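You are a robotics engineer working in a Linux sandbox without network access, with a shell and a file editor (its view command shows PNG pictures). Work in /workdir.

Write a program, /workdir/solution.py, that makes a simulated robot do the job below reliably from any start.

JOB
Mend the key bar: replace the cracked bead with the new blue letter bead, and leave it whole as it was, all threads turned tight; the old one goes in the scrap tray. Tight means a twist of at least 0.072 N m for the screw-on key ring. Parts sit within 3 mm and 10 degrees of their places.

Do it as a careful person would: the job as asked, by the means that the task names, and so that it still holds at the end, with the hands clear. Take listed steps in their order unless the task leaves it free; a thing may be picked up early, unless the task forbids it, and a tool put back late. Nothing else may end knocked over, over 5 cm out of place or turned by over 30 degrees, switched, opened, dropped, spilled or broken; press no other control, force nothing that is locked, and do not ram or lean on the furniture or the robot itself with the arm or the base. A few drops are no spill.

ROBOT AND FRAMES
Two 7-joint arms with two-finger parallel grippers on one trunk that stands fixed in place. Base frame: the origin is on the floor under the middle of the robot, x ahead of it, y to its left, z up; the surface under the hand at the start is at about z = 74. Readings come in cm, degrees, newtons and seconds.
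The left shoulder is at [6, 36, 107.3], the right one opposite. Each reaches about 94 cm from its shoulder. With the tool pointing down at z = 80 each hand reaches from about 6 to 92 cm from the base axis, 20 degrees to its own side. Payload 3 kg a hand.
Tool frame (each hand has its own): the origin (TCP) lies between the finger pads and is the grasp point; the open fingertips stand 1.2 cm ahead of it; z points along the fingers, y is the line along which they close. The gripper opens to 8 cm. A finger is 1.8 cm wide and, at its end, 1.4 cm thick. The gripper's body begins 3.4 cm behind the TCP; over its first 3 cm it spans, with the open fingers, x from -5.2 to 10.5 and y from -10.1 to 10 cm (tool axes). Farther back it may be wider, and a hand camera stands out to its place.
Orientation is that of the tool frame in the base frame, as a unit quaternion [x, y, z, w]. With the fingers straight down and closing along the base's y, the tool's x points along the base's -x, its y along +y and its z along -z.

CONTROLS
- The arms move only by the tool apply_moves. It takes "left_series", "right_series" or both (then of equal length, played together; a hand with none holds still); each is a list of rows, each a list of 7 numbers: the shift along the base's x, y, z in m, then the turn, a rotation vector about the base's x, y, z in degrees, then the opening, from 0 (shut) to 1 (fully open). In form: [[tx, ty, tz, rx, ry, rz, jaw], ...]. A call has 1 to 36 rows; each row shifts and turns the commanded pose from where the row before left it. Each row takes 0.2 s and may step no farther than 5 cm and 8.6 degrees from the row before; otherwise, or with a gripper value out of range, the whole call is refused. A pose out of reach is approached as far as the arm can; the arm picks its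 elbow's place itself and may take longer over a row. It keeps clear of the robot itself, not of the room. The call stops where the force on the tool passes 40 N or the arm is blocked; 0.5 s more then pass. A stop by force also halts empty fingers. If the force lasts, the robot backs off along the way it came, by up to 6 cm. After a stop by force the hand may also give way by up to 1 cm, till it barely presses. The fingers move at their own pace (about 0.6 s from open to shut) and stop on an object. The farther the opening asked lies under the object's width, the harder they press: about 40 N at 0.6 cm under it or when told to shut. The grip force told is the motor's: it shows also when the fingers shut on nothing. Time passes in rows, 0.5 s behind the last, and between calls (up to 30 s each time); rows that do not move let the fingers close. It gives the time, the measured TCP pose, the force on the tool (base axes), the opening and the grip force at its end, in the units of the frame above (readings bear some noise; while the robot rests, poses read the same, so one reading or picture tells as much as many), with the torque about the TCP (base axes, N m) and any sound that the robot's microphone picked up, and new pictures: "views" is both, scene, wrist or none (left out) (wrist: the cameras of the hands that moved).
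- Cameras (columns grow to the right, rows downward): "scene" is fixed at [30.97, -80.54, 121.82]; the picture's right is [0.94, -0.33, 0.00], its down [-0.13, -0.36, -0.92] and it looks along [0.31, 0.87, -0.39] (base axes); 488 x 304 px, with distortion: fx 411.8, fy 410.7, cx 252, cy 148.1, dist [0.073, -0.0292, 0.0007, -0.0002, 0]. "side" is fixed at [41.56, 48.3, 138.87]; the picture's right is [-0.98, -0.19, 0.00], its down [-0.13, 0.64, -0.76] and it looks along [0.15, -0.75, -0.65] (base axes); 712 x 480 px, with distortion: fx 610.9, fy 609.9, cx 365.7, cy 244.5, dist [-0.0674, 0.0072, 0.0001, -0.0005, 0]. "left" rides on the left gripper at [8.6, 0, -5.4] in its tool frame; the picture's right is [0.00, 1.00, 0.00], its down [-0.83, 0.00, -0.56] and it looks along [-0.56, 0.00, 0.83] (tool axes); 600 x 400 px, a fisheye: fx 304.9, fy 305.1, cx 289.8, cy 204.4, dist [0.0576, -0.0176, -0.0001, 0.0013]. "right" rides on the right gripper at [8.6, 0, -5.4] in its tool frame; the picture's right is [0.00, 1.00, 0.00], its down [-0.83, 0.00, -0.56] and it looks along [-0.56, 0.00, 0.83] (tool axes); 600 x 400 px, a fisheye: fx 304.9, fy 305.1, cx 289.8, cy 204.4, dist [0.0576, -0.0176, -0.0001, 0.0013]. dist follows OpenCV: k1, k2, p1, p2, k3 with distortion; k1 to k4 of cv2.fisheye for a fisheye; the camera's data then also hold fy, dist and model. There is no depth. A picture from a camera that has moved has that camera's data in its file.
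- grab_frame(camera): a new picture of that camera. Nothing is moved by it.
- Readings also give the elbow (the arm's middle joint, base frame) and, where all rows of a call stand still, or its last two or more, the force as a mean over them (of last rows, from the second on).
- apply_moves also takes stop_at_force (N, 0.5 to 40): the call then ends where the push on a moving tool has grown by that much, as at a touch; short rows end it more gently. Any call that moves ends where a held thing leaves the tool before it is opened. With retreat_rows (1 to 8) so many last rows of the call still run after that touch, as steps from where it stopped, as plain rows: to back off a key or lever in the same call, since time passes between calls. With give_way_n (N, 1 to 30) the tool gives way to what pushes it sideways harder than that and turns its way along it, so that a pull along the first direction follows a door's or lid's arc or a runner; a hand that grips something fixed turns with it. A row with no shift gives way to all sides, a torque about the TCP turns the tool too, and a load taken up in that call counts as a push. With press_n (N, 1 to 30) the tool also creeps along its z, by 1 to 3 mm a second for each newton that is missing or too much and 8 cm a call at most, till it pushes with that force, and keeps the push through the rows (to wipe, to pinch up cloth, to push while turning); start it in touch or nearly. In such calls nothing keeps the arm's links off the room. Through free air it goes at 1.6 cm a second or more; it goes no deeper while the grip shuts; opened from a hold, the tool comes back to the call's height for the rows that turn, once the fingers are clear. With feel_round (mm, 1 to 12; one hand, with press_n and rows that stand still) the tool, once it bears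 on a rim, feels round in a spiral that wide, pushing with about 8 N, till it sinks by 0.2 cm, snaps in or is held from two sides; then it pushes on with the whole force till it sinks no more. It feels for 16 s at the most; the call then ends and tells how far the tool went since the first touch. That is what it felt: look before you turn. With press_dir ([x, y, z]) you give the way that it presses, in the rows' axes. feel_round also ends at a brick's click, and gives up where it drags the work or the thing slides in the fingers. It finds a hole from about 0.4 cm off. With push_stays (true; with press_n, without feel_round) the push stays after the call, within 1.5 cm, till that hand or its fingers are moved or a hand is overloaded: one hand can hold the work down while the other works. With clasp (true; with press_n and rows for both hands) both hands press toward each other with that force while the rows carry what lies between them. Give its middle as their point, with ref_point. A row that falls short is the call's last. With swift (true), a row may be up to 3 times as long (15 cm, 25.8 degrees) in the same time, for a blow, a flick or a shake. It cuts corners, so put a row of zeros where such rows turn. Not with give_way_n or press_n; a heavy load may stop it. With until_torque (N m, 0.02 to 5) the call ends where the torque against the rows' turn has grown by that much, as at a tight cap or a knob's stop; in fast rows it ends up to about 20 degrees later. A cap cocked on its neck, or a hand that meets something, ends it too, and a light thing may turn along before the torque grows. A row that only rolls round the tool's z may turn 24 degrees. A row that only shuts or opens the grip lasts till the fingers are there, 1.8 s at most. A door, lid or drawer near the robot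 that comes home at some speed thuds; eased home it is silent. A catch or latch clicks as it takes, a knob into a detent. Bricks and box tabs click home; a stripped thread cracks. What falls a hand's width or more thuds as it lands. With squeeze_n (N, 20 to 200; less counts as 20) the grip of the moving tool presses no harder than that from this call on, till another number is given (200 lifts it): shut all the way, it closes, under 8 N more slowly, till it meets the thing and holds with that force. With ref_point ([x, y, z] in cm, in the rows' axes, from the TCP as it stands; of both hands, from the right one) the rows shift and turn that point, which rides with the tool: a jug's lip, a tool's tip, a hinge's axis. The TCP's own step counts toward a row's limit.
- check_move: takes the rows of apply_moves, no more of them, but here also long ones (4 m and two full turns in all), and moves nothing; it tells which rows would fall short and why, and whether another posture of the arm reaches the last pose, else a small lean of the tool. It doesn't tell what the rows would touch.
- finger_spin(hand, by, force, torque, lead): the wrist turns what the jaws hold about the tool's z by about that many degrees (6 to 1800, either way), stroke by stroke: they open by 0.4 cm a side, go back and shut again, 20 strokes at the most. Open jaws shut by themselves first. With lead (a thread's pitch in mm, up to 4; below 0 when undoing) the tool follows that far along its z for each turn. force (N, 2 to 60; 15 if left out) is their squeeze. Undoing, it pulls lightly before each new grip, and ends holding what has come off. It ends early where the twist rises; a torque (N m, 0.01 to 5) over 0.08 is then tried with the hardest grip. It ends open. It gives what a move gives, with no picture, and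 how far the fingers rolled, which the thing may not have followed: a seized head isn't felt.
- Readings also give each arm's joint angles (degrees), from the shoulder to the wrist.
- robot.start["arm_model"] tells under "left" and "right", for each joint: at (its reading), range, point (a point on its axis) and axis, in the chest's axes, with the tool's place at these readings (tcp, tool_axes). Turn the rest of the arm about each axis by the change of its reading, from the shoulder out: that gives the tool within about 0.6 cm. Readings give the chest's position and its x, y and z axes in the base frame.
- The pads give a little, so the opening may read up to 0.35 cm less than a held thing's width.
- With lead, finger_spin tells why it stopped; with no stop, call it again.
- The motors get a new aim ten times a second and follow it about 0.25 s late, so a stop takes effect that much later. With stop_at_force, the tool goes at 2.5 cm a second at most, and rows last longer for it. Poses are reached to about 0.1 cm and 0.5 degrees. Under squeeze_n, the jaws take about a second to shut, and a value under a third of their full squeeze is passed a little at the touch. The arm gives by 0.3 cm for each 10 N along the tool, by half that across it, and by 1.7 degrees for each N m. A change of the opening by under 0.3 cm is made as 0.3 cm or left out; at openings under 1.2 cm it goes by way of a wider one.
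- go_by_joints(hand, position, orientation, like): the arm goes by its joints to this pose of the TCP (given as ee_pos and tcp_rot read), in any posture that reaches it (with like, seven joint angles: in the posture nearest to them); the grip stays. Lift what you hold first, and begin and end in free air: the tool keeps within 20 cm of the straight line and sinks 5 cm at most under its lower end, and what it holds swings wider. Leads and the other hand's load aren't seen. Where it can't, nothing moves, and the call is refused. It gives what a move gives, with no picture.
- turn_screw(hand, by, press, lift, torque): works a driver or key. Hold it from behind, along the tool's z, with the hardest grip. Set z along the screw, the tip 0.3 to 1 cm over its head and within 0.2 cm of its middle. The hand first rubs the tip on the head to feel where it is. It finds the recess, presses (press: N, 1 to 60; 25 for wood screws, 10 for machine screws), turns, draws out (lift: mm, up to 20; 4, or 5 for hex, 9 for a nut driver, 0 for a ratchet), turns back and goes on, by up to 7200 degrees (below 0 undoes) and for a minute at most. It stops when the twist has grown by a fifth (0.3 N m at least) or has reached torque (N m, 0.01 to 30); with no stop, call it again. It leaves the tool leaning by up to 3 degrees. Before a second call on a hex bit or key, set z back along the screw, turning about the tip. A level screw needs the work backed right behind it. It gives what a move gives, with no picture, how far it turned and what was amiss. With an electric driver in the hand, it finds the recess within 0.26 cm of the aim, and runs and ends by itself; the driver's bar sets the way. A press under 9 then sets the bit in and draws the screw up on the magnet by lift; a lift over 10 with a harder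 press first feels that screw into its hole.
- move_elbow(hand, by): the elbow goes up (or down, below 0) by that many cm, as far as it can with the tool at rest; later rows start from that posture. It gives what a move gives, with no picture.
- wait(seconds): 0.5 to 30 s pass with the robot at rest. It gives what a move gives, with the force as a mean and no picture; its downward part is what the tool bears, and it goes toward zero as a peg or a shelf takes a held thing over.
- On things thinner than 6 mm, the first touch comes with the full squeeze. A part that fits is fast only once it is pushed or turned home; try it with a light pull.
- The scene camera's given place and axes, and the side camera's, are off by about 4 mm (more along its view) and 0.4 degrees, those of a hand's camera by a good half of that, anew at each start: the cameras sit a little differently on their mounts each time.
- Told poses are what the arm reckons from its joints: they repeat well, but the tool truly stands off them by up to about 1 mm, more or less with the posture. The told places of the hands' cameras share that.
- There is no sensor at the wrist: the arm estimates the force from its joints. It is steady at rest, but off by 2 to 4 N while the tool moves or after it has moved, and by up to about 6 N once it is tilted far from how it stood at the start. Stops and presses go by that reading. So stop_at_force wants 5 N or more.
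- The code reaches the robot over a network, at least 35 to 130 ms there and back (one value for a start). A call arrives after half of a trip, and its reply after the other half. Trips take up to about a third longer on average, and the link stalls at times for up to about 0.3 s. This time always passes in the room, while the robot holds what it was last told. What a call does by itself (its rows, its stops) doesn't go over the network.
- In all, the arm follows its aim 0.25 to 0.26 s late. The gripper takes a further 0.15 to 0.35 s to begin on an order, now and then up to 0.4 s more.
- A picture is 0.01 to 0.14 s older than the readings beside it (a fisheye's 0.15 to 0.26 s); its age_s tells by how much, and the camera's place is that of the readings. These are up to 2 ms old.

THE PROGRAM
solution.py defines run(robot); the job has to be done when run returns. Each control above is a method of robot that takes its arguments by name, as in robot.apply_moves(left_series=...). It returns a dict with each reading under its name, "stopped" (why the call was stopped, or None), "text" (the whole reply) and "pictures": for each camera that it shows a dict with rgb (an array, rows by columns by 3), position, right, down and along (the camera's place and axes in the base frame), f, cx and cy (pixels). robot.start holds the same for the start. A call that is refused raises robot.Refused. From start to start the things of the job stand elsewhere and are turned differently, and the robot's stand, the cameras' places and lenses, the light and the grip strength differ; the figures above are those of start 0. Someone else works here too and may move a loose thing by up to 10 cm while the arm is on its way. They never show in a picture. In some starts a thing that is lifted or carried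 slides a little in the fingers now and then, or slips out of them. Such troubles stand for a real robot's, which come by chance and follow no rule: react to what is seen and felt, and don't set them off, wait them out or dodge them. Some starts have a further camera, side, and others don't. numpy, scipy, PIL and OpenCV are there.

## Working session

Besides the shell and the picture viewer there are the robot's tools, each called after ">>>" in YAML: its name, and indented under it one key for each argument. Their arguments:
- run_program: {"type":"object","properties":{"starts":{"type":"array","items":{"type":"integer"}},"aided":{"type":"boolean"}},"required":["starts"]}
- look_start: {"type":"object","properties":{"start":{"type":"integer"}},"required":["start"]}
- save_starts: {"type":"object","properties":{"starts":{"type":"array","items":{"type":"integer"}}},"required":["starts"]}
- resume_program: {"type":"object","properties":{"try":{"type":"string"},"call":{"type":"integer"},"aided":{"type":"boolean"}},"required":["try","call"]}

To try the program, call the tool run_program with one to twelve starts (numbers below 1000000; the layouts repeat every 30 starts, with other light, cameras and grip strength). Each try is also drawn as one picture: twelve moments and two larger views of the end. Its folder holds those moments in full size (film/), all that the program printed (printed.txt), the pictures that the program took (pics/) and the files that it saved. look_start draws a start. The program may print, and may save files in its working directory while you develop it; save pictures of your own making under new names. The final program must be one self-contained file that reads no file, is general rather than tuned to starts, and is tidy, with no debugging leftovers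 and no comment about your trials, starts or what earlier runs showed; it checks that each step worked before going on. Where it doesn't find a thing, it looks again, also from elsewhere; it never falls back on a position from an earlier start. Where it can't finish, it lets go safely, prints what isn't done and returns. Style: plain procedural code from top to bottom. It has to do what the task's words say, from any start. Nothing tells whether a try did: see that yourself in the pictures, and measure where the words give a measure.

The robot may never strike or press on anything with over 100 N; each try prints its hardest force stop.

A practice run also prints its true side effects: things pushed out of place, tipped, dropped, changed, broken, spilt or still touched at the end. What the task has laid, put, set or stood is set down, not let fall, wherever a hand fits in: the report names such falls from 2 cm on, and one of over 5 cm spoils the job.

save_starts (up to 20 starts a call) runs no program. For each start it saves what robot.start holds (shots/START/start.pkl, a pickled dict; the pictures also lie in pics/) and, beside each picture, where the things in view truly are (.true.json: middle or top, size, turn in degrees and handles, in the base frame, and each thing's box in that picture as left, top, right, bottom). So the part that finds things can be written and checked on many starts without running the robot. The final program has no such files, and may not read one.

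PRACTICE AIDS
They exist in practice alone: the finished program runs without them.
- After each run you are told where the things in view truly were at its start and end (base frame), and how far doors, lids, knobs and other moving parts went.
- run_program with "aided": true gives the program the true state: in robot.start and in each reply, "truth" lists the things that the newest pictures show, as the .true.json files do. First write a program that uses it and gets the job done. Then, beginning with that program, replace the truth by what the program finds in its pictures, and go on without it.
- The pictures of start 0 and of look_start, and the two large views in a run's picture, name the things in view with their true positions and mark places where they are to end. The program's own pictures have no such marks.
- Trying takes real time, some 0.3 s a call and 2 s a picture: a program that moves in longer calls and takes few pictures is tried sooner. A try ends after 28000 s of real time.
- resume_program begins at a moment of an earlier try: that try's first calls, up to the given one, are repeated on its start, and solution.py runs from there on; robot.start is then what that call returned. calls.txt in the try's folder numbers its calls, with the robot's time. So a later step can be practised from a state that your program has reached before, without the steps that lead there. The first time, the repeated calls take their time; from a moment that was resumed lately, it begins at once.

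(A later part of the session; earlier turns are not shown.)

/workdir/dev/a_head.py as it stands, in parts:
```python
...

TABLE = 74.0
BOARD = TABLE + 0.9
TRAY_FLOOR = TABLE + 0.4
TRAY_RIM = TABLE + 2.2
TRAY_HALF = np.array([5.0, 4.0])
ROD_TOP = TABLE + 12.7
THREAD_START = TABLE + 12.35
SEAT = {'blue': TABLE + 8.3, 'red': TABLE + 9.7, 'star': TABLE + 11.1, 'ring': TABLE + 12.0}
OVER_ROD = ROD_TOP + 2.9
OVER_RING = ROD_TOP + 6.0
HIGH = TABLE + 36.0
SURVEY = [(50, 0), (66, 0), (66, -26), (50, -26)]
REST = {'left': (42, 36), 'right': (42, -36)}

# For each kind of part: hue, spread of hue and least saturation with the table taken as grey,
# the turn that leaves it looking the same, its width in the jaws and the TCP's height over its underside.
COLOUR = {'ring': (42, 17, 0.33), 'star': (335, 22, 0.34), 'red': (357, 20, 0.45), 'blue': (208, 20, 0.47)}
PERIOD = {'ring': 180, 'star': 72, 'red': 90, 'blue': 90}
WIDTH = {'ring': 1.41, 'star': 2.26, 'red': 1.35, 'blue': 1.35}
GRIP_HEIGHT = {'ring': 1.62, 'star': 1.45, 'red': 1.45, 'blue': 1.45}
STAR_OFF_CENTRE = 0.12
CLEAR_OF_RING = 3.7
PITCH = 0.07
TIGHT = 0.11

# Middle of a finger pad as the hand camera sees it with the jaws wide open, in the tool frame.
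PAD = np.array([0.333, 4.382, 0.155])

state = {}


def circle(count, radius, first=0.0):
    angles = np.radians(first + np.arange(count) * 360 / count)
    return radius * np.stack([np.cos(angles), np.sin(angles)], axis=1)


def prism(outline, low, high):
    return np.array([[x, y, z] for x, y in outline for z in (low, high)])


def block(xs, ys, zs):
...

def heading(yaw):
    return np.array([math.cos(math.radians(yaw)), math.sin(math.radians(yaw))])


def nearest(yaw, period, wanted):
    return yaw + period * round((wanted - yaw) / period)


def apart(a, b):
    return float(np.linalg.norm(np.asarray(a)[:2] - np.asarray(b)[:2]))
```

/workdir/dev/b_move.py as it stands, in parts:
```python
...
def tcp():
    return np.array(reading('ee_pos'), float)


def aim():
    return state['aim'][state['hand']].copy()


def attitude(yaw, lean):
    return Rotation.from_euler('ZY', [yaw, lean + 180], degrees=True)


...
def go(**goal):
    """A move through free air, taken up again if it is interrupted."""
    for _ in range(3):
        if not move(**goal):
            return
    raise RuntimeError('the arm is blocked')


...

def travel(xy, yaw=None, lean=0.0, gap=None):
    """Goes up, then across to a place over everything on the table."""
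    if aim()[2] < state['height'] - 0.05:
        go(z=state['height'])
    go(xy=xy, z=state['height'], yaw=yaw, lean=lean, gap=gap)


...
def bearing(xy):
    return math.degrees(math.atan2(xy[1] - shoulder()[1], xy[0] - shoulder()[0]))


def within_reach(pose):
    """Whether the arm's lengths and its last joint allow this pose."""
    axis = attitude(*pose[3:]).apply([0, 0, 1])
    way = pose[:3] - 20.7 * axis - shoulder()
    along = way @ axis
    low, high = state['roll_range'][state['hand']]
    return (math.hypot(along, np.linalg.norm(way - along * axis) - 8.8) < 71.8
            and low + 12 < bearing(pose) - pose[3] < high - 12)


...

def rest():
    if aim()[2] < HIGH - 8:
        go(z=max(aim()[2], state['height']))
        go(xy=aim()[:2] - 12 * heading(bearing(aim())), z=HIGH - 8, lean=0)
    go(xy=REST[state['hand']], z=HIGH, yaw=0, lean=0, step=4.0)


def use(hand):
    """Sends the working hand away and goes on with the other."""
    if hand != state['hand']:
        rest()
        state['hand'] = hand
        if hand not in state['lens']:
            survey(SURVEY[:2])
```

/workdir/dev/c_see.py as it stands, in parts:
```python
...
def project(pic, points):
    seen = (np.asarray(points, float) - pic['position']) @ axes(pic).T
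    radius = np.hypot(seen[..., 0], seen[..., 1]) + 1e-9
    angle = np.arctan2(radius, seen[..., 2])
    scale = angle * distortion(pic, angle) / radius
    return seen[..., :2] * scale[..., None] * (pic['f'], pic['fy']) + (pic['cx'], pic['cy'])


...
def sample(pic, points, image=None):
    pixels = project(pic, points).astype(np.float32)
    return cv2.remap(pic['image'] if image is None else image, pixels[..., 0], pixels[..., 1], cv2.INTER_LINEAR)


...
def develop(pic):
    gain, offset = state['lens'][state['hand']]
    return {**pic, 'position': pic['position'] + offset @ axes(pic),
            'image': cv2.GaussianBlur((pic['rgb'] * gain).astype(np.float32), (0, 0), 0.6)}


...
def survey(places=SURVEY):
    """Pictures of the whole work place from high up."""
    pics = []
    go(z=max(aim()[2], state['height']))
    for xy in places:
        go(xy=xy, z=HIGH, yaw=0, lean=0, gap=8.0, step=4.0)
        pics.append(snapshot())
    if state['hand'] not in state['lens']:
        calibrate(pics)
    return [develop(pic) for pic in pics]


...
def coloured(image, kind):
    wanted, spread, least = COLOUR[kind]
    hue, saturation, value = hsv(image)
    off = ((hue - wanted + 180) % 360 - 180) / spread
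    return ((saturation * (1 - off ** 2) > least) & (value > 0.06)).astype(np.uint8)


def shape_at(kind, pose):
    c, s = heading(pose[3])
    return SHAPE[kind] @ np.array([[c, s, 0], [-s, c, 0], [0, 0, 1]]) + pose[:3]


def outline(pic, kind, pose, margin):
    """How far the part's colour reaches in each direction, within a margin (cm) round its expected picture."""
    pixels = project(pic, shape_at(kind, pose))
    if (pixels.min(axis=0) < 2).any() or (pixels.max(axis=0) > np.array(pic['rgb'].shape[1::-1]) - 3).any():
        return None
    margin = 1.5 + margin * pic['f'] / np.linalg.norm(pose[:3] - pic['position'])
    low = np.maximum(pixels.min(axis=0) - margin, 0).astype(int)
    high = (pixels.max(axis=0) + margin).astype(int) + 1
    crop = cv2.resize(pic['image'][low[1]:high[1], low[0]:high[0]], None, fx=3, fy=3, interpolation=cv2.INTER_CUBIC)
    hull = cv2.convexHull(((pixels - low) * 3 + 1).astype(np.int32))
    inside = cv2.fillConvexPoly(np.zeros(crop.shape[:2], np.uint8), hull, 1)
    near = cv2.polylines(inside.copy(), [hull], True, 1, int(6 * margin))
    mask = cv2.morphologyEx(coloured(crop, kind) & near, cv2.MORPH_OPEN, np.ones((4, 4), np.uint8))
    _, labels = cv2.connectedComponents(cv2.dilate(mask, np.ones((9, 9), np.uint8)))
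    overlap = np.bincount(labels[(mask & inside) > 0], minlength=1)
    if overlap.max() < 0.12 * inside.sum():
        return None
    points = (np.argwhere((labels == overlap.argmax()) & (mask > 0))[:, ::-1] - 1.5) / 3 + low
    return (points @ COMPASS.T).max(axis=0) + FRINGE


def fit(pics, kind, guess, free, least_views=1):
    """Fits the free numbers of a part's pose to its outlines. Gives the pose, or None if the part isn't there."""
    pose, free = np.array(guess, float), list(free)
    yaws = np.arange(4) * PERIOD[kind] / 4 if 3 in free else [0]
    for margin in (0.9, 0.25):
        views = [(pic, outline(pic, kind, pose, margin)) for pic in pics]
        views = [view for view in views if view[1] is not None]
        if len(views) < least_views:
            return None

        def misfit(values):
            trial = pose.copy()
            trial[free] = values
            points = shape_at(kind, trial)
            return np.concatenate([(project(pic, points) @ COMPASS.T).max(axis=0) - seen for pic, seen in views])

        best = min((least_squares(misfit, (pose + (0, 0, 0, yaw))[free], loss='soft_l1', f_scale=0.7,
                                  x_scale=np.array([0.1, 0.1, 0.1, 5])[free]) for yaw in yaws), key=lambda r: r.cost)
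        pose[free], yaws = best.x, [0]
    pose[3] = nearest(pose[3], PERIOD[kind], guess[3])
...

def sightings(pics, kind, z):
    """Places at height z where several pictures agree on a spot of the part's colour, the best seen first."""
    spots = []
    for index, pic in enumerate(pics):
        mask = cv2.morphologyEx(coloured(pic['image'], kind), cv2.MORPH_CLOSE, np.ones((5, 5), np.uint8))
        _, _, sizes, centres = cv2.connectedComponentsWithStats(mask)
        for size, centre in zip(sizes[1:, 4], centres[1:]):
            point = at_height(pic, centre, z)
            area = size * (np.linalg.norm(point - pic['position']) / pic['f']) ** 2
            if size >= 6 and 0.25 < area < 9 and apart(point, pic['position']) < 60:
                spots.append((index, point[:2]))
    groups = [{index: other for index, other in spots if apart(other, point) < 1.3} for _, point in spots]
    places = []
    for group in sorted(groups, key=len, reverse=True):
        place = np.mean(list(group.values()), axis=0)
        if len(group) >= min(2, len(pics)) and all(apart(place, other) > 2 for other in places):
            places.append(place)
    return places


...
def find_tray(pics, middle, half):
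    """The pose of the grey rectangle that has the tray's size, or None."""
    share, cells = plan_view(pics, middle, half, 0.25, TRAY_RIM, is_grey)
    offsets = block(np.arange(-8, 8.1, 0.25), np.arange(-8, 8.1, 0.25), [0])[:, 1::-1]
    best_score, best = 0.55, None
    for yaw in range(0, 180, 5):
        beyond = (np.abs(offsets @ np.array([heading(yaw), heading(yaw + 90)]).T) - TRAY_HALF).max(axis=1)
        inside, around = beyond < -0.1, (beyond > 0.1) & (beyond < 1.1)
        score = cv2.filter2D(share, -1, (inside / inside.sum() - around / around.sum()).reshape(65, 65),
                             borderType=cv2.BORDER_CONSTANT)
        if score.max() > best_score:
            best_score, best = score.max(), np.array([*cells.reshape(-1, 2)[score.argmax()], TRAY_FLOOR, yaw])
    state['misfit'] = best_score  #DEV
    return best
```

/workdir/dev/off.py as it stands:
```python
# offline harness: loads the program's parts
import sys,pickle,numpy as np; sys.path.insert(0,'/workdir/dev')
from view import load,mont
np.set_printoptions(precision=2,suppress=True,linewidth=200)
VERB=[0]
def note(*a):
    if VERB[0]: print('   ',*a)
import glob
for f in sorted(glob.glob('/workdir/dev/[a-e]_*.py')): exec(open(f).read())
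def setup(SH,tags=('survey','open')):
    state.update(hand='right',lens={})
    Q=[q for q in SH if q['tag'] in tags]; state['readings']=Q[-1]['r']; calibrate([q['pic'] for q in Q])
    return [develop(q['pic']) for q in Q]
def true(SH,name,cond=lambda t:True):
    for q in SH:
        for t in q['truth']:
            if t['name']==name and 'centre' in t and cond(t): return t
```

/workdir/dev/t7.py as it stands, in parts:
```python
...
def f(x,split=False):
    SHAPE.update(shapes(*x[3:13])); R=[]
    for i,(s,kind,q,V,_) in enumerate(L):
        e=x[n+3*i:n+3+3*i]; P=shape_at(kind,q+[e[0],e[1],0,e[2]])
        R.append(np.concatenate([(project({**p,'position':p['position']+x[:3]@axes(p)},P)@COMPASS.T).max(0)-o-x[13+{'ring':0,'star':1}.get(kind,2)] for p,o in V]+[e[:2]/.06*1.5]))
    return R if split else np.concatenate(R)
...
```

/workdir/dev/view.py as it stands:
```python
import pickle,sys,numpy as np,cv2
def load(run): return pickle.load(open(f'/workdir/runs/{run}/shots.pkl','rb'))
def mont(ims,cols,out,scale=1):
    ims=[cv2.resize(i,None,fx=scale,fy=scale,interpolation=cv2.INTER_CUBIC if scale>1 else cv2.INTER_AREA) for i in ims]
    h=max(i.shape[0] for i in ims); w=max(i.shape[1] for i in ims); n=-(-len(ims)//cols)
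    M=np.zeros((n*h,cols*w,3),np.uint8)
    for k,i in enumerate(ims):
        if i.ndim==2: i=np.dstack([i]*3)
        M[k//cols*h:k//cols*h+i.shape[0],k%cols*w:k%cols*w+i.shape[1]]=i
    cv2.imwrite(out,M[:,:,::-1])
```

```bash
cd /workdir; for s in 2 32 5 35 7 37 19 25 26 15; do echo "== $s"; grep -A1 -E "^(spin|on:)" runs/009_start$s/log.txt | grep screw | sed 's/.*\], \(.*\), \(.*\), \(.*\))/\1,\3/' | tr '\n' ' '; echo; done; tail -22 runs/009_start2/log.txt | cut -c1-260; python3 - <<'EOF'
import sys; sys.path.insert(0,'dev')
from view import load
SH=load('009_start2')
for t in SH[-1]['truth']: print({k:v for k,v in t.items() if k not in('box','boxes')})
EOF
```

```text
== 2
     screw-on key ring None      screw-on key ring None      screw-on key ring None      screw-on key ring None      screw-on key ring None      screw-on key ring None 
== 32
95.0,86.8 117.0,86.8 148.0,86.3 150.0,86.2 152.0,86.1 -26.0,86.1 156.0,86.1 -23.0,86.0 158.0,86.0 23.0,85.9 
== 5
71.0,86.9 73.0,86.3 71.0,86.2 71.0,86.1 69.0,86.1 -111.0,86.0 55.0,86.0 -129.0,86.0 
== 35
     screw-on key ring None      screw-on key ring None      screw-on key ring None      screw-on key ring None      screw-on key ring None      screw-on key ring None 
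== 7
     screw-on key ring None      screw-on key ring None      screw-on key ring None      screw-on key ring None      screw-on key ring None      screw-on key ring None 
== 37
     screw-on key ring None      screw-on key ring None      screw-on key ring None      screw-on key ring None      screw-on key ring None      screw-on key ring None 
== 19
     screw-on key ring None      screw-on key ring None      screw-on key ring None      screw-on key ring None      screw-on key ring None      screw-on key ring None 
== 25
     screw-on key ring None      screw-on key ring None      screw-on key ring None      screw-on key ring None      screw-on key ring None      screw-on key ring None      screw-on key ring None      screw-on key ring None      screw-on key ring None      screw-on key ring None      screw-on key ring None 
== 26
     screw-on key ring None      screw-on key ring None      screw-on key ring None      screw-on key ring None      screw-on key ring None      screw-on key ring None 
== 15
78.0,86.2 89.0,85.7 89.0,85.7 89.0,85.7 89.0,85.7 89.0,85.7 
on: t218.9 [68.49 -6.44 88.  ] F[-2.7, 0.2, 2.7] g0.0/26.1
     screw-on key ring None
on1: t225.0 [68.48 -6.45 88.  ] F[-0.3, -1.1, 2.1] g0.0/25.5
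on2: t231.0 [68.5  -6.42 87.99] F[-2.4, 0.8, 2.4] g0.0/25.4
on: t231.0 [68.5  -6.42 87.99] F[-2.4, 0.8, 2.4] g0.0/25.4
     screw-on key ring None
on3: t236.8 [68.49 -6.44 87.99] F[-1.2, 0.0, 4.7] g0.0/26.0
on4: t242.2 [68.52 -6.44 88.  ] F[-1.9, 1.4, 3.3] g0.0/25.3
on: t242.2 [68.52 -6.44 88.  ] F[-1.9, 1.4, 3.3] g0.0/25.3
     screw-on key ring None
on5: t248.1 [68.53 -6.42 88.  ] F[-1.3, -1.2, 3.4] g0.0/26.0
on6: t253.5 [68.5  -6.47 87.99] F[-1.6, 1.9, 2.6] g0.0/25.5
on: t253.5 [68.5  -6.47 87.99] F[-1.6, 1.9, 2.6] g0.0/25.5
     screw-on key ring None
on7: t259.3 [68.51 -6.4  87.99] F[-3.5, -1.4, 2.3] g0.0/26.2
on8: t265.4 [68.46 -6.41 88.  ] F[-1.4, 0.4, 1.2] g0.0/25.5
on: t265.4 [68.46 -6.41 88.  ] F[-1.4, 0.4, 1.2] g0.0/25.5
     screw-on key ring None
the jaws are shut, and hold nothing ['fingers rolled: 0.0', 'strokes: 0']
spin: t267.7 [68.46 -6.41 88.  ] F[-1.4, 0.5, -1.1] g0.0/25.6
     screw-on key ring None
end: t270.1 [68.54 -6.57 93.99] F[-1.0, -0.2, 0.0] g3.59/0.0
{'name': 'bead bar', 'centre': [68.5, -6.5, 81.0], 'size': [1.2, 1.2, 11.5], 'yaw': -90.0, 'tilt': 0, 'foot_top_z': [75.2, 86.7]}
{'name': 'flower bead', 'centre': [68.5, -6.5, 77.6], 'size': [2.2, 2.2, 0.9], 'yaw': -88.0, 'tilt': 0, 'foot_top_z': [77.2, 78.1]}
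{'name': 'letter bead', 'centre': [68.5, -6.5, 78.8], 'size': [1.4, 1.4, 1.4], 'yaw': -88.0, 'tilt': 0, 'foot_top_z': [78.1, 79.5]}
{'name': 'letter bead', 'centre': [68.5, -6.5, 80.2], 'size': [1.4, 1.4, 1.4], 'yaw': -88.0, 'tilt': 0, 'foot_top_z': [79.5, 80.9]}
{'name': 'letter bead', 'centre': [68.5, -6.5, 81.6], 'size': [1.4, 1.4, 1.4], 'yaw': -88.0, 'tilt': 0, 'foot_top_z': [80.9, 82.3]}
{'name': 'letter bead', 'centre': [68.5, -6.5, 83.0], 'size': [1.4, 1.4, 1.4], 'yaw': -88.0, 'tilt': 0, 'foot_top_z': [82.3, 83.7]}
{'name': 'letter bead', 'centre': [68.5, -6.5, 84.4], 'size': [1.4, 1.4, 1.4], 'yaw': -78.0, 'tilt': 0, 'foot_top_z': [83.7, 85.1]}
{'name': 'star bead', 'centre': [68.6, -6.4, 85.5], 'size': [2.5, 2.4, 0.9], 'yaw': -73.0, 'tilt': 0, 'foot_top_z': [85.1, 86.0]}
{'name': 'screw-on key ring', 'centre': [46.1, 2.7, 74.6], 'size': [2.8, 1.5, 4.1], 'yaw': -114.0, 'tilt': 98, 'foot_top_z': [73.3, 76.0]}
{'name': 'cracked bead', 'centre': [64.7, 11.8, 75.1], 'size': [1.4, 1.4, 1.4], 'yaw': -87.0, 'tilt': 0, 'foot_top_z': [74.4, 75.8]}
{'name': 'scrap tray', 'top': [65.7, 13.4, 74.4], 'size': [9.0, 7.0], 'yaw': -91.0}
{'name': 'spare bead', 'centre': [65.5, -19.6, 75.6], 'size': [1.4, 1.4, 1.4], 'yaw': -89.0, 'tilt': 0, 'foot_top_z': [74.9, 76.3]}
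{'name': 'scrap tray', 'centre': [65.7, 13.4, 75.1], 'size': [10.0, 8.0, 2.2], 'yaw': -91.0, 'tilt': 0, 'foot_top_z': [74.0, 76.2]}
{'name': 'felt bead board', 'centre': [65.5, -26.5, 74.5], 'size': [19.0, 19.0, 0.9], 'yaw': -90.0, 'tilt': 0, 'foot_top_z': [74.0, 74.9]}
{'name': 'leaflet', 'centre': [94.1, 1.7, 87.3], 'size': [42.0, 19.3, 26.5], 'yaw': -93.0, 'tilt': 0, 'foot_top_z': [74.0, 100.5]}
{'name': 'spare bead', 'centre': [65.5, -28.8, 75.6], 'size': [1.4, 1.4, 1.4], 'yaw': -86.0, 'tilt': 0, 'foot_top_z': [74.9, 76.3]}
```

```bash
cd /workdir
cat > dev/t6.py <<'EOF'
exec(open('/workdir/dev/off.py').read())
ims=[]
for s in (2,35,25):
    SH=load(f'009_start{s}'); setup(SH)
    for tag in ('regrip','aim'):
      for q in SH:
        if q['tag'].startswith(tag):
            p=develop(q['pic']); ims.append(np.clip(p['image']*150,0,255).astype(np.uint8)[220:400,215:365])
mont(ims,8,'v/a.png',1.1)
EOF
python3 dev/t6.py
```

```text
(no output)
```

View /workdir/v/a.png

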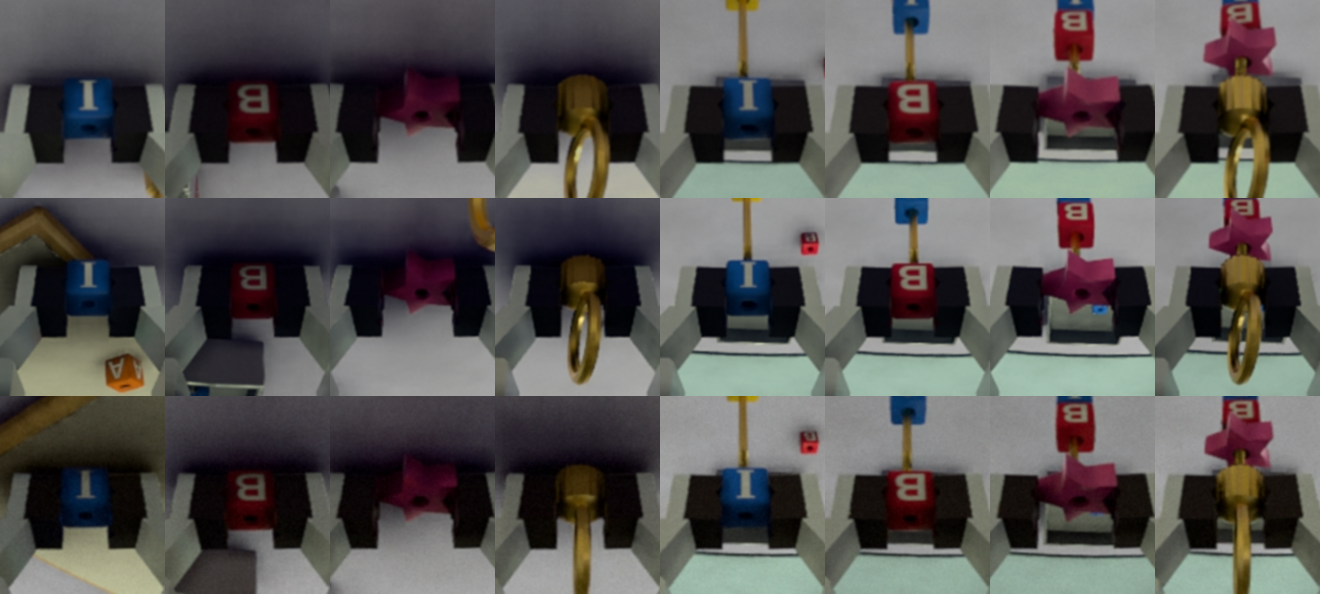

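```bash
cd /workdir; sed -e "s/-o-x\[13+{'ring':0,'star':1}.get(kind,2)\]/-o-0.5/" dev/t7.py > dev/t8.py; python3 dev/t8.py | head -3 | cut -c1-250
```

```text
[-0.043, 0.035, 0.041] {'cr': 0.69, 'ch': 1.363, 'rz': 2.564, 'rr': 1.167, 'rw': 0.18, 'sr': 1.283, 'sl': 0.155, 'sh': 0.65, 'ce': 0.679, 'rd': 0.115} [0.8 0.8 0.8]
2 ri 2 [0.14 0.02 4.29] 1.4 | 2 ri 2 [ 0.1  -0.   -0.31] 1.3 | 2 st 1 [ 0.02 -0.09 -0.83] 0.5 | 2 re 1 [ 0.04  0.   -0.33] 0.3 | 2 bl 2 [ 0.05 -0.08  1.17] 1.2
32 ri 2 [0.04 0.13 6.18] 2.5 | 32 ri 2 [-0.1   0.07  0.57] 1.8 | 32 st 1 [-0.14 -0.03  0.44] 0.7 | 32 re 1 [-0.1  -0.03  0.9 ] 0.7 | 32 bl 2 [-0.02  0.03  1.37] 0.9
```

```bash
cd /workdir; python3 - <<'EOF'
s=open('dev/a_head.py').read()
a=s.index('TABLE = 74.0'); b=s.index('def heading')
s=s[:a]+'''TABLE = 74.0
BOARD = TABLE + 0.9
TRAY_FLOOR = TABLE + 0.4
TRAY_RIM = TABLE + 2.2
TRAY_HALF = np.array([5.0, 4.0])
ROD_TOP = TABLE + 12.7
THREAD_START = TABLE + 12.35
SEAT = {'cracked': TABLE + 8.3, 'new': TABLE + 8.3, 'red': TABLE + 9.7, 'star': TABLE + 11.1, 'ring': TABLE + 12.0}
OVER_ROD = ROD_TOP + 2.9
TRAVEL = ROD_TOP + 6.0
HIGH = TABLE + 36.0
SURVEY = [(50, -26), (66, -26), (66, 0), (50, 0)]
REST = {'left': (42, 36), 'right': (42, -36)}

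# For each part: hue, spread of hue and least saturation with the table taken as grey, the turn that
# leaves it looking the same, its width in the jaws and the TCP's height over its underside.
CUBES = ('cracked', 'new', 'red')
COLOUR = {'ring': (42, 17, 0.33), 'star': (335, 22, 0.34), 'red': (357, 20, 0.45),
          'cracked': (208, 20, 0.47), 'new': (208, 20, 0.47)}
PERIOD = {'ring': 180, 'star': 72, **dict.fromkeys(CUBES, 90)}
WIDTH = {'ring': 1.41, 'star': 2.26, **dict.fromkeys(CUBES, 1.35)}
GRIP_HEIGHT = {'ring': 1.62, 'star': 1.45, **dict.fromkeys(CUBES, 1.45)}
OPEN = {'ring': 3.7, 'star': 3.7, **dict.fromkeys(CUBES, 3.0)}
STAR_OFF_CENTRE = 0.12
PITCH = 0.07
TIGHT = 0.11

# Middle of a finger pad as the hand camera sees it with the jaws wide open, in the tool frame.
PAD = np.array([0.333, 4.382, 0.155])

state = {}


def circle(count, radius, first=0.0):
    angles = np.radians(first + np.arange(count) * 360 / count)
    return radius * np.stack([np.cos(angles), np.sin(angles)], axis=1)


def prism(outline, low, high):
    return np.array([[x, y, z] for x, y in outline for z in (low, high)])


def block(xs, ys, zs):
    return np.stack(np.meshgrid(xs, ys, zs), axis=-1).reshape(-1, 3)


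# Points whose hull is each part's shape, and the directions in which outlines are compared.
CUBE = np.vstack([block((-1, 1), (-1, 1), (-1, 1)) * (0.565 + 0.115 * axis) for axis in np.eye(3)]) + (0, 0, 0.7)
HOOP = np.array([[(1.17 + a) * c, b, 2.57 + (1.17 + a) * s] for c, s in circle(28, 1) for a, b in circle(8, 0.18)])
SHAPE = {'ring': np.vstack([prism(circle(20, 0.69), 0, 1.36), HOOP]),
         'star': prism(circle(5, 1.28, -90), 0.15, 0.65), **dict.fromkeys(CUBES, CUBE)}
COMPASS = circle(24, 1)

# Points that fill the hand behind its fingers, in the tool frame: body, camera and wrist.
BODY = np.vstack([block(np.linspace(-4.6, 3.4, 7), np.linspace(-10.1, 10.1, 15), np.linspace(-9.4, -3.4, 5)),
                  block(np.linspace(4.8, 10.5, 5), np.linspace(-3, 3, 5), np.linspace(-8.0, -3.4, 4)),
                  block(np.linspace(-6, 6, 9), np.linspace(-6, 6, 9), np.linspace(-22, -13, 4))])


'''+s[b:]
open('dev/a_head.py','w').write(s)

s=open('dev/b_move.py').read()
s=s.replace('''    if aim()[2] < state['height'] - 0.05:
        go(z=state['height'])
    go(xy=xy, z=state['height'], yaw=yaw, lean=lean, gap=gap)''','''    rise()
    go(xy=xy, z=TRAVEL, yaw=yaw, lean=lean, gap=gap)''')
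s=s.replace('''def travel(''','''def rise():
    if aim()[2] < TRAVEL - 0.05:
        go(z=TRAVEL)


def travel(''')
a=s.index('def rest()'); b=s.index('def use(')
s=s[:a]+'''def rest():
    rise()
    if aim()[2] < HIGH - 8:
        go(xy=aim()[:2] - 12 * heading(bearing(aim())), z=HIGH - 8, lean=0)
    go(xy=REST[state['hand']], z=HIGH, yaw=0, lean=0, gap=8.0, step=4.0)


'''+s[b:]
s=s.replace("survey(SURVEY[:2])","survey(SURVEY[:1:-1])")
s=s.replace("def within_reach(pose):","def within_reach(pose):").replace("    axis = attitude(*pose[3:]).apply([0, 0, 1])\n    way = pose[:3] -","    axis = attitude(*pose[3:]).apply([0, 0, 1])\n    way = np.asarray(pose[:3]) -")
open('dev/b_move.py','w').write(s)

s=open('dev/c_see.py').read()
s=s.replace('''    go(z=max(aim()[2], state['height']))
    for xy in places:
        go(xy=xy, z=HIGH, yaw=0, lean=0, gap=8.0, step=4.0)
''','''    rise()
    for xy in sorted([places, places[::-1]], key=lambda way: apart(way[0], aim()))[0]:
        go(xy=xy, z=HIGH, yaw=0, lean=0, step=4.0)
''')
a=s.index('def outline('); b=s.index('def sightings(')
s=s[:a]+'''def outline(pic, kind, pose, margin):
    """How far the part's colour reaches in each direction, within a margin (cm) round its expected picture."""
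    pixels = project(pic, shape_at(kind, pose))
    shown = ((pixels > 6) & (pixels < np.array(pic['rgb'].shape[1::-1]) - 7)).all(axis=1)
    shown = shown[(pixels @ COMPASS.T).argmax(axis=0)]
    if shown.mean() < 0.45:
        return None
    margin = 1.5 + margin * pic['f'] / np.linalg.norm(pose[:3] - pic['position'])
    low = np.maximum(pixels.min(axis=0) - margin, 0).astype(int)
    high = (pixels.max(axis=0) + margin).astype(int) + 1
    crop = cv2.resize(pic['image'][low[1]:high[1], low[0]:high[0]], None, fx=3, fy=3, interpolation=cv2.INTER_CUBIC)
    hull = cv2.convexHull(((pixels - low) * 3 + 1).astype(np.int32))
    inside = cv2.fillConvexPoly(np.zeros(crop.shape[:2], np.uint8), hull, 1)
    near = cv2.polylines(inside.copy(), [hull], True, 1, int(6 * margin))
    mask = cv2.morphologyEx(coloured(crop, kind) & near, cv2.MORPH_OPEN, np.ones((4, 4), np.uint8))
    _, labels = cv2.connectedComponents(cv2.dilate(mask, np.ones((9, 9), np.uint8)))
    overlap = np.bincount(labels[(mask & inside) > 0], minlength=1)
    if overlap.max() < 0.12 * inside.sum():
        return None
    points = (np.argwhere((labels == overlap.argmax()) & (mask > 0))[:, ::-1] - 1) / 3 + low
    return np.where(shown, (points @ COMPASS.T).max(axis=0) + 0.5, np.nan)


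def fit(pics, kind, guess, free=(0, 1, 2, 3), margins=(0.9, 0.25)):
    """Fits the free numbers of a part's pose to its outlines. Gives the pose, or None if the part isn't there."""
    pose, free = np.array(guess, float), list(free)
    yaws = np.arange(4) * PERIOD[kind] / 4 if 3 in free else [0]
    for margin in margins:
        outlines = [outline(pic, kind, pose, margin) for pic in pics]
        if any(seen is None for seen in outlines):
            return None

        def misfit(values):
            trial = pose.copy()
            trial[free] = values
            expected = [(project(pic, shape_at(kind, trial)) @ COMPASS.T).max(axis=0) for pic in pics]
            return np.nan_to_num(np.ravel(expected) - np.ravel(outlines))

        best = min((least_squares(misfit, (pose + (0, 0, 0, yaw))[free], loss='soft_l1', f_scale=0.7,
                                  x_scale=np.array([0.1, 0.1, 0.1, 5])[free]) for yaw in yaws), key=lambda r: r.cost)
        pose[free], yaws = best.x, [0]
    pose[3] = nearest(pose[3], PERIOD[kind], guess[3])
    note('fit', kind, pose, round(np.percentile(np.abs(best.fun), 75), 1), part=kind, pose=pose)  #DEV
    return pose if np.percentile(np.abs(best.fun), 75) < 3.5 else None


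'''+s[b:]
s=s.replace("    state['misfit'] = best_score  #DEV\n","    note('tray', best, round(best_score, 2))  #DEV\n")
open('dev/c_see.py','w').write(s)
s=open('dev/off.py').read().replace("def note(*a):","def note(*a,**k):").replace('[a-e]_*','[a-f]_*')
open('dev/off.py','w').write(s)
EOF
cat > dev/t9.py <<'EOF'
exec(open('/workdir/dev/off.py').read())
M=[0]
def note(*a,**k):
    if a[0]=='fit': M[0]=a[3]
for s in (2,32,5,35,7,37,19,25,26,15):
    SH=load(f'009_start{s}'); setup(SH); o=f'{s} '
    B=np.array(true(SH,'cracked bead')['centre'])
    for kind,tag in (('star','rod star bead'),('red','rod letter bead'),('cracked','rod cracked bead')):
        for q in [q for q in SH if q['tag']==tag][:1]:
            r=fit([develop(q['pic'])],kind,(*B[:2],SEAT[kind],94),(0,1,3))
            o+=f"{kind} {r if r is None else (r-(*B[:2],SEAT[kind],94))[[0,1,3]]} {M[0]} "
    o+='\n      held: '
    for q in SH:
        if q['tag'][:6] in('regrip','lifted') or q['tag'][:4]=='over':
            kind={'star':'star','lett':'red','crac':'cracked','scre':'ring'}[q['tag'].split()[1][:4]]
            state['readings']=q['r']; from scipy.spatial.transform import Rotation as R
            yaw=(R.from_quat(q['r']['right_tcp_rot'])*attitude(0,0).inv()).as_euler('ZYX',degrees=True)[0]
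            g=(*(tcp()[:2]+(kind=='star')*.12*heading(yaw+90)),tcp()[2]-GRIP_HEIGHT[kind],yaw)
            p=develop(q['pic']); r=fit([p],kind,g,(2,),(0.5,0.25))
            if r is None and kind=='red': kind='new'; r=fit([p],kind,g,(2,),(.5,.25))
            o+=f"{q['tag'][0]}{kind[:2]} {r if r is None else round(r[2]-g[2],2)}/{M[0]} "
    print(o)
EOF
python3 dev/t9.py
```

```text
2 star [-0.03  0.15 -0.1 ] 1.3 red [ 0.02 -0.29 -0.43] 0.5 cracked [ 0.01 -0.16 -0.78] 0.6 
      held: ori 0.29/0.6 lst None/5.8 ost None/5.9 lre -0.05/3.0 one None/3.5 lcr -0.18/1.5 ocr -0.12/2.4 rne -0.17/1.6 rre 0.02/2.6 rst None/5.8 rri -0.03/1.2 
32 star None 6.2 red [-0.13  0.17  1.44] 0.9 cracked [-0.12  0.09  2.76] 0.7 
      held: ori 0.39/2.6 lst None/6.0 ost None/5.6 lne None/4.2 one None/4.0 lcr None/8.5 ocr -0.07/2.9 rne None/5.1 rne None/3.5 rst None/5.4 rri 0.13/1.5 
5 star None 6.6 red [0.01 0.04 1.04] 0.2 cracked [ 0.03 -0.15  3.84] 0.8 
      held: ori 0.29/0.9 lst None/5.2 ost None/3.7 lre 0.05/2.1 ore 0.05/1.3 lcr None/10.4 ocr None/8.3 rne None/4.1 rre -0.03/1.1 rst 0.06/3.4 rri -0.26/2.0 
35 star None 5.3 red [-0.11 -0.01  0.15] 0.2 cracked [-0.1  -0.05  0.66] 0.5 
      held: ori 0.2/0.9 lst -0.12/3.4 ost -0.06/2.3 lne None/4.3 ore -0.14/1.1 lcr -0.09/2.7 ocr None/4.4 rne -0.22/2.7 rre -0.08/1.5 rst -0.09/3.0 rri None/3.6 
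7 star None 4.2 red [-0.02  0.03 -0.82] 0.5 cracked [-0.04 -0.03  0.72] 0.4 
      held: ori 0.27/1.2 lst None/7.3 ost None/8.9 lne None/8.5 one None/6.9 lcr -0.14/2.9 ocr -0.02/3.3 rne -0.15/0.8 rne None/5.4 rst None/8.3 rri 0.05/0.8 
37 star [ 0.03 -0.1   2.5 ] 1.9 red [ 0.    0.07 -0.84] 0.2 cracked [ 0.03  0.06 -0.48] 0.6 
      held: ori 0.33/1.3 lst None/5.4 ost None/8.5 lne None/5.4 one None/4.7 lcr -0.02/1.2 ocr -0.06/1.2 rne -0.06/1.8 rne None/4.6 rst None/8.6 rri 0.01/1.1 
19 star None 6.1 red [-0.01  0.09  0.6 ] 0.5 cracked [-0.04  0.16  2.51] 0.6 
      held: ori 0.42/0.9 lst None/8.0 ost None/6.7 lne None/6.8 one None/7.1 lcr 0.01/1.2 ocr -0.05/2.0 rne -0.05/1.0 rne None/5.2 rst None/7.1 rri 0.08/1.0 
25 star [-0.04 -0.14  5.93] 3.1 red [-0.07 -0.21 -0.55] 0.3 cracked [-0.03 -0.24  0.57] 0.8 
      held: ori 0.2/1.6 lst None/5.8 ost None/9.3 lne None/4.5 one None/7.7 lcr -0.07/2.7 ocr -0.13/3.4 rne -0.14/1.6 rne None/5.8 rst None/8.3 rri -0.09/0.8 
26 star None 4.8 red [0.01 0.18 1.22] 0.6 cracked [0.01 0.26 1.52] 0.8 
      held: ori 0.28/1.1 lst None/8.9 ost None/6.9 lne None/6.0 one None/4.3 lcr 0.02/1.9 ocr None/3.5 rne -0.01/3.4 rre 0.08/2.6 rst None/8.2 rri -0.02/2.5 
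15 star [ 0.08 -0.24  5.33] 2.4 red [ 0.08 -0.08  0.54] 0.3 cracked [ 0.11 -0.2   0.2 ] 0.4 
      held: ori 0.16/2.0 lst None/4.9 ost None/9.7 lne None/5.3 one None/6.5 lcr -0.13/2.6 ocr -0.16/1.7 rne -0.57/0.9 rne None/5.5 rst None/8.4 rri -0.23/1.3 
```

```bash
cd /workdir; cat > dev/t6.py <<'EOF'
exec(open('/workdir/dev/off.py').read())
ims=[]
def crop(p,kind,g):
    px=project(p,shape_at(kind,g)); u,v=px.mean(0).astype(int); v=min(v,360)
    a=cv2.resize(np.clip(p['image'][v-40:v+40,u-40:u+40]*200,0,255).astype(np.uint8),None,fx=2,fy=2); m=cv2.resize(coloured(p['image'],kind)[v-40:v+40,u-40:u+40],None,fx=2,fy=2,interpolation=0)
    a[cv2.morphologyEx(m,cv2.MORPH_GRADIENT,np.ones((2,2),np.uint8))>0]=(0,255,0)
    cv2.polylines(a,[cv2.convexHull(((px-(u-40,v-40))*2).astype(np.int32))],True,(255,255,0),1); ims.append(a)
for s in (32,5,7,19,15):
    SH=load(f'009_start{s}'); setup(SH); B=np.array(true(SH,'cracked bead')['centre'])
    d={}
    for q in SH: d.setdefault(q['tag'],q)
    crop(develop(d['rod star bead']['pic']),'star',np.array((*B[:2],85.1,94)))
    for kind,tag in (('star','lifted star bead'),('star','over star bead'),('red','lifted letter bead'),('red','over letter bead'),('cracked','lifted cracked bead'),('ring','over screw-on key ring'),('ring','regrip screw-on key ring')):
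        q=d[tag]; state['readings']=q['r']
        crop(develop(q['pic']),kind,np.array((*(tcp()[:2]+(kind=='star')*.12*heading(94+90)),tcp()[2]-GRIP_HEIGHT[kind],94)))
mont(ims,8,'v/a.png',1)
EOF
python3 dev/t6.py
```

```text
(no output)
```

View /workdir/v/a.png

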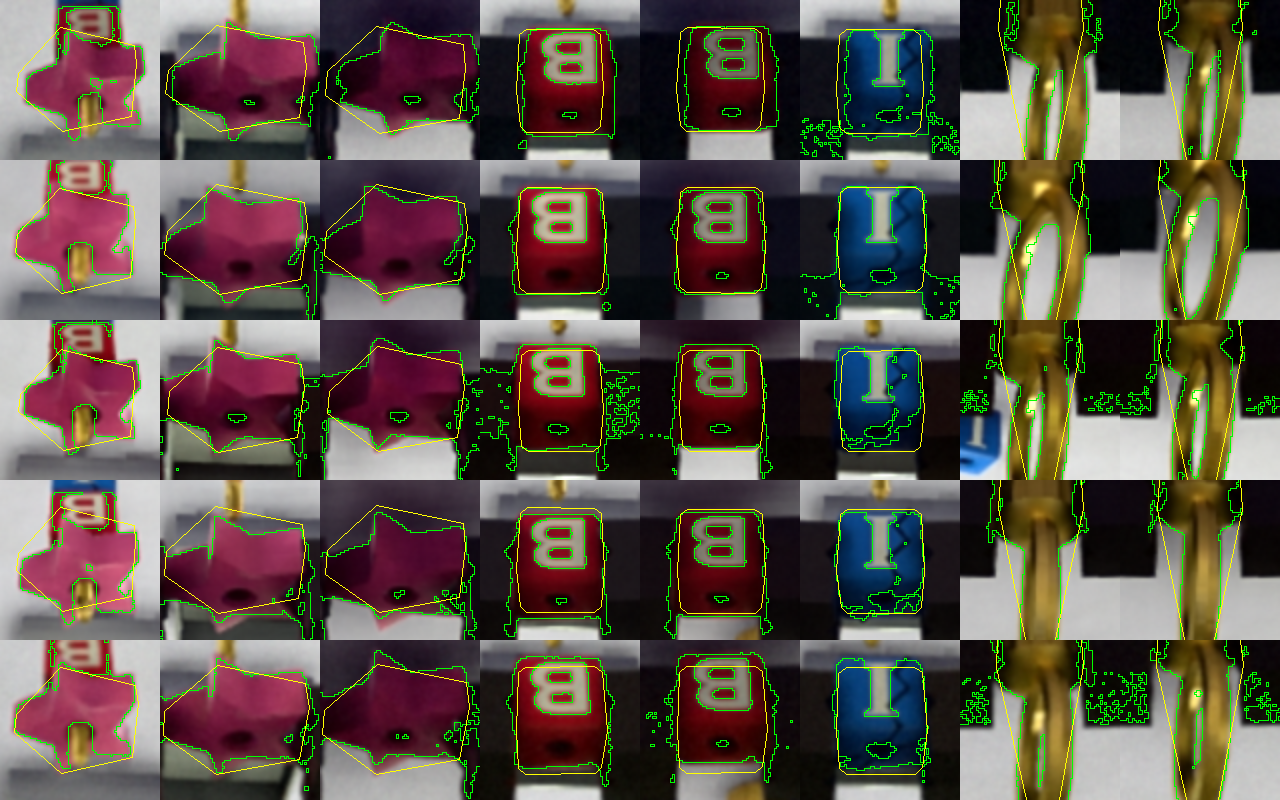

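```bash
cd /workdir; cat > dev/t6.py <<'EOF'
exec(open('/workdir/dev/off.py').read())
ims=[]
for s in (2,32,5,35,7,37,19,25,26,15):
    SH=load(f'009_start{s}'); setup(SH); B=np.array(true(SH,'cracked bead')['centre'])
    d={}
    for q in SH: d.setdefault(q['tag'],q)
    o=f"{s} {state['lens']['right'][1]}"
    for tag in ('shut','lifted letter bead','lifted cracked bead','open','survey'):
        q=d[tag]; state['readings']=q['r']; p=develop(q['pic']); R=Rotation.from_quat(q['r']['right_tcp_rot'])
        g=q['r']['right_finger_gap']/2
        ys=np.arange(-2,2.001,.02); G=[]
        for sh in np.arange(-.3,.31,.01):
            pts=block(np.linspace(-.8,.8,9),g+np.arange(-.3,1.6,.04),[0.2])
            a,b=[sample(p,(tcp()+R.apply(pts*(1,k,1)+(0,sh,0)))[None]).mean(2)[0] for k in(1,-1)]
            G.append(np.corrcoef(np.sqrt(a),np.sqrt(b))[0,1])
        o+=f" {tag[:8]} {np.argmax(G)*.01-.3:.2f}"
    p=develop(d['rod star bead']['pic'])
    h,sa,v=hsv(sample(p,block(B[0]+np.array([-.6,.6]),B[1]+np.linspace(-.5,0,4),[85.8])[None])); o+=f" star {np.percentile((h+180)%360-180,[0,50,100]).round()} {np.median(sa):.2f}"
    h,sa,v=hsv(sample(p,block(B[0]+np.array([-.55,.55]),[B[1]-.7],np.linspace(83.9,84.4,4))[None])); o+=f" red {np.percentile((h+180)%360-180,[0,50,100]).round()} {np.median(sa):.2f}"
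    print(o)
    if s in(32,2,19):
        for tag in ('survey','open','shut'): ims.append(np.clip(develop(d[tag]['pic'])['image'][260:400,90:490]*200,0,255).astype(np.uint8))
mont(ims,3,'v/a.png',1)
EOF
python3 dev/t6.py
```

```text
2 [-0.12 -0.17  0.5 ] shut 0.02 lifted l 0.03 lifted c 0.05 open 0.01 survey -0.01 star [-19. -17. -15.] 0.55 red [-30.  -8.  -8.] 0.81
32 [ 0.01 -0.18  0.08] shut 0.01 lifted l 0.12 lifted c 0.12 open 0.01 survey -0.04 star [-23. -21. -15.] 0.64 red [-104.  -10.   -4.] 0.61
5 [-0.04 -0.03  0.16] shut -0.02 lifted l -0.05 lifted c -0.02 open 0.00 survey -0.01 star [-21. -20. -17.] 0.63 red [-14.  -8.  -4.] 0.67
35 [-0.1  -0.02 -0.65] shut 0.01 lifted l 0.07 lifted c 0.08 open 0.02 survey 0.05 star [-23. -21. -19.] 0.62 red [-14. -10.  -8.] 0.89
7 [-0.07 -0.21 -0.28] shut 0.02 lifted l -0.08 lifted c -0.09 open 0.00 survey 0.04 star [-22. -20. -19.] 0.70 red [-9. -7. -6.] 0.92
37 [ 0.03 -0.24 -0.01] shut 0.05 lifted l -0.03 lifted c 0.01 open 0.01 survey 0.03 star [-19. -17. -16.] 0.56 red [-9. -6. -2.] 0.64
19 [ 0.07 -0.3   0.1 ] shut -0.01 lifted l -0.07 lifted c -0.04 open 0.00 survey 0.04 star [-22. -19. -16.] 0.57 red [-149.  -25.  -10.] 0.84
25 [-0.03 -0.07  0.09] shut 0.02 lifted l 0.12 lifted c 0.10 open 0.01 survey 0.01 star [-22. -17. -14.] 0.61 red [-9. -6. -4.] 0.90
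26 [-0.25  0.04 -0.11] shut 0.03 lifted l -0.06 lifted c -0.04 open 0.02 survey 0.06 star [-21. -20. -19.] 0.67 red [-91.  -9.  -3.] 0.60
15 [-0.28 -0.11  0.39] shut 0.05 lifted l -0.02 lifted c -0.02 open 0.02 survey 0.01 star [-20. -18. -16.] 0.62 red [-9. -5.  3.] 0.52
```

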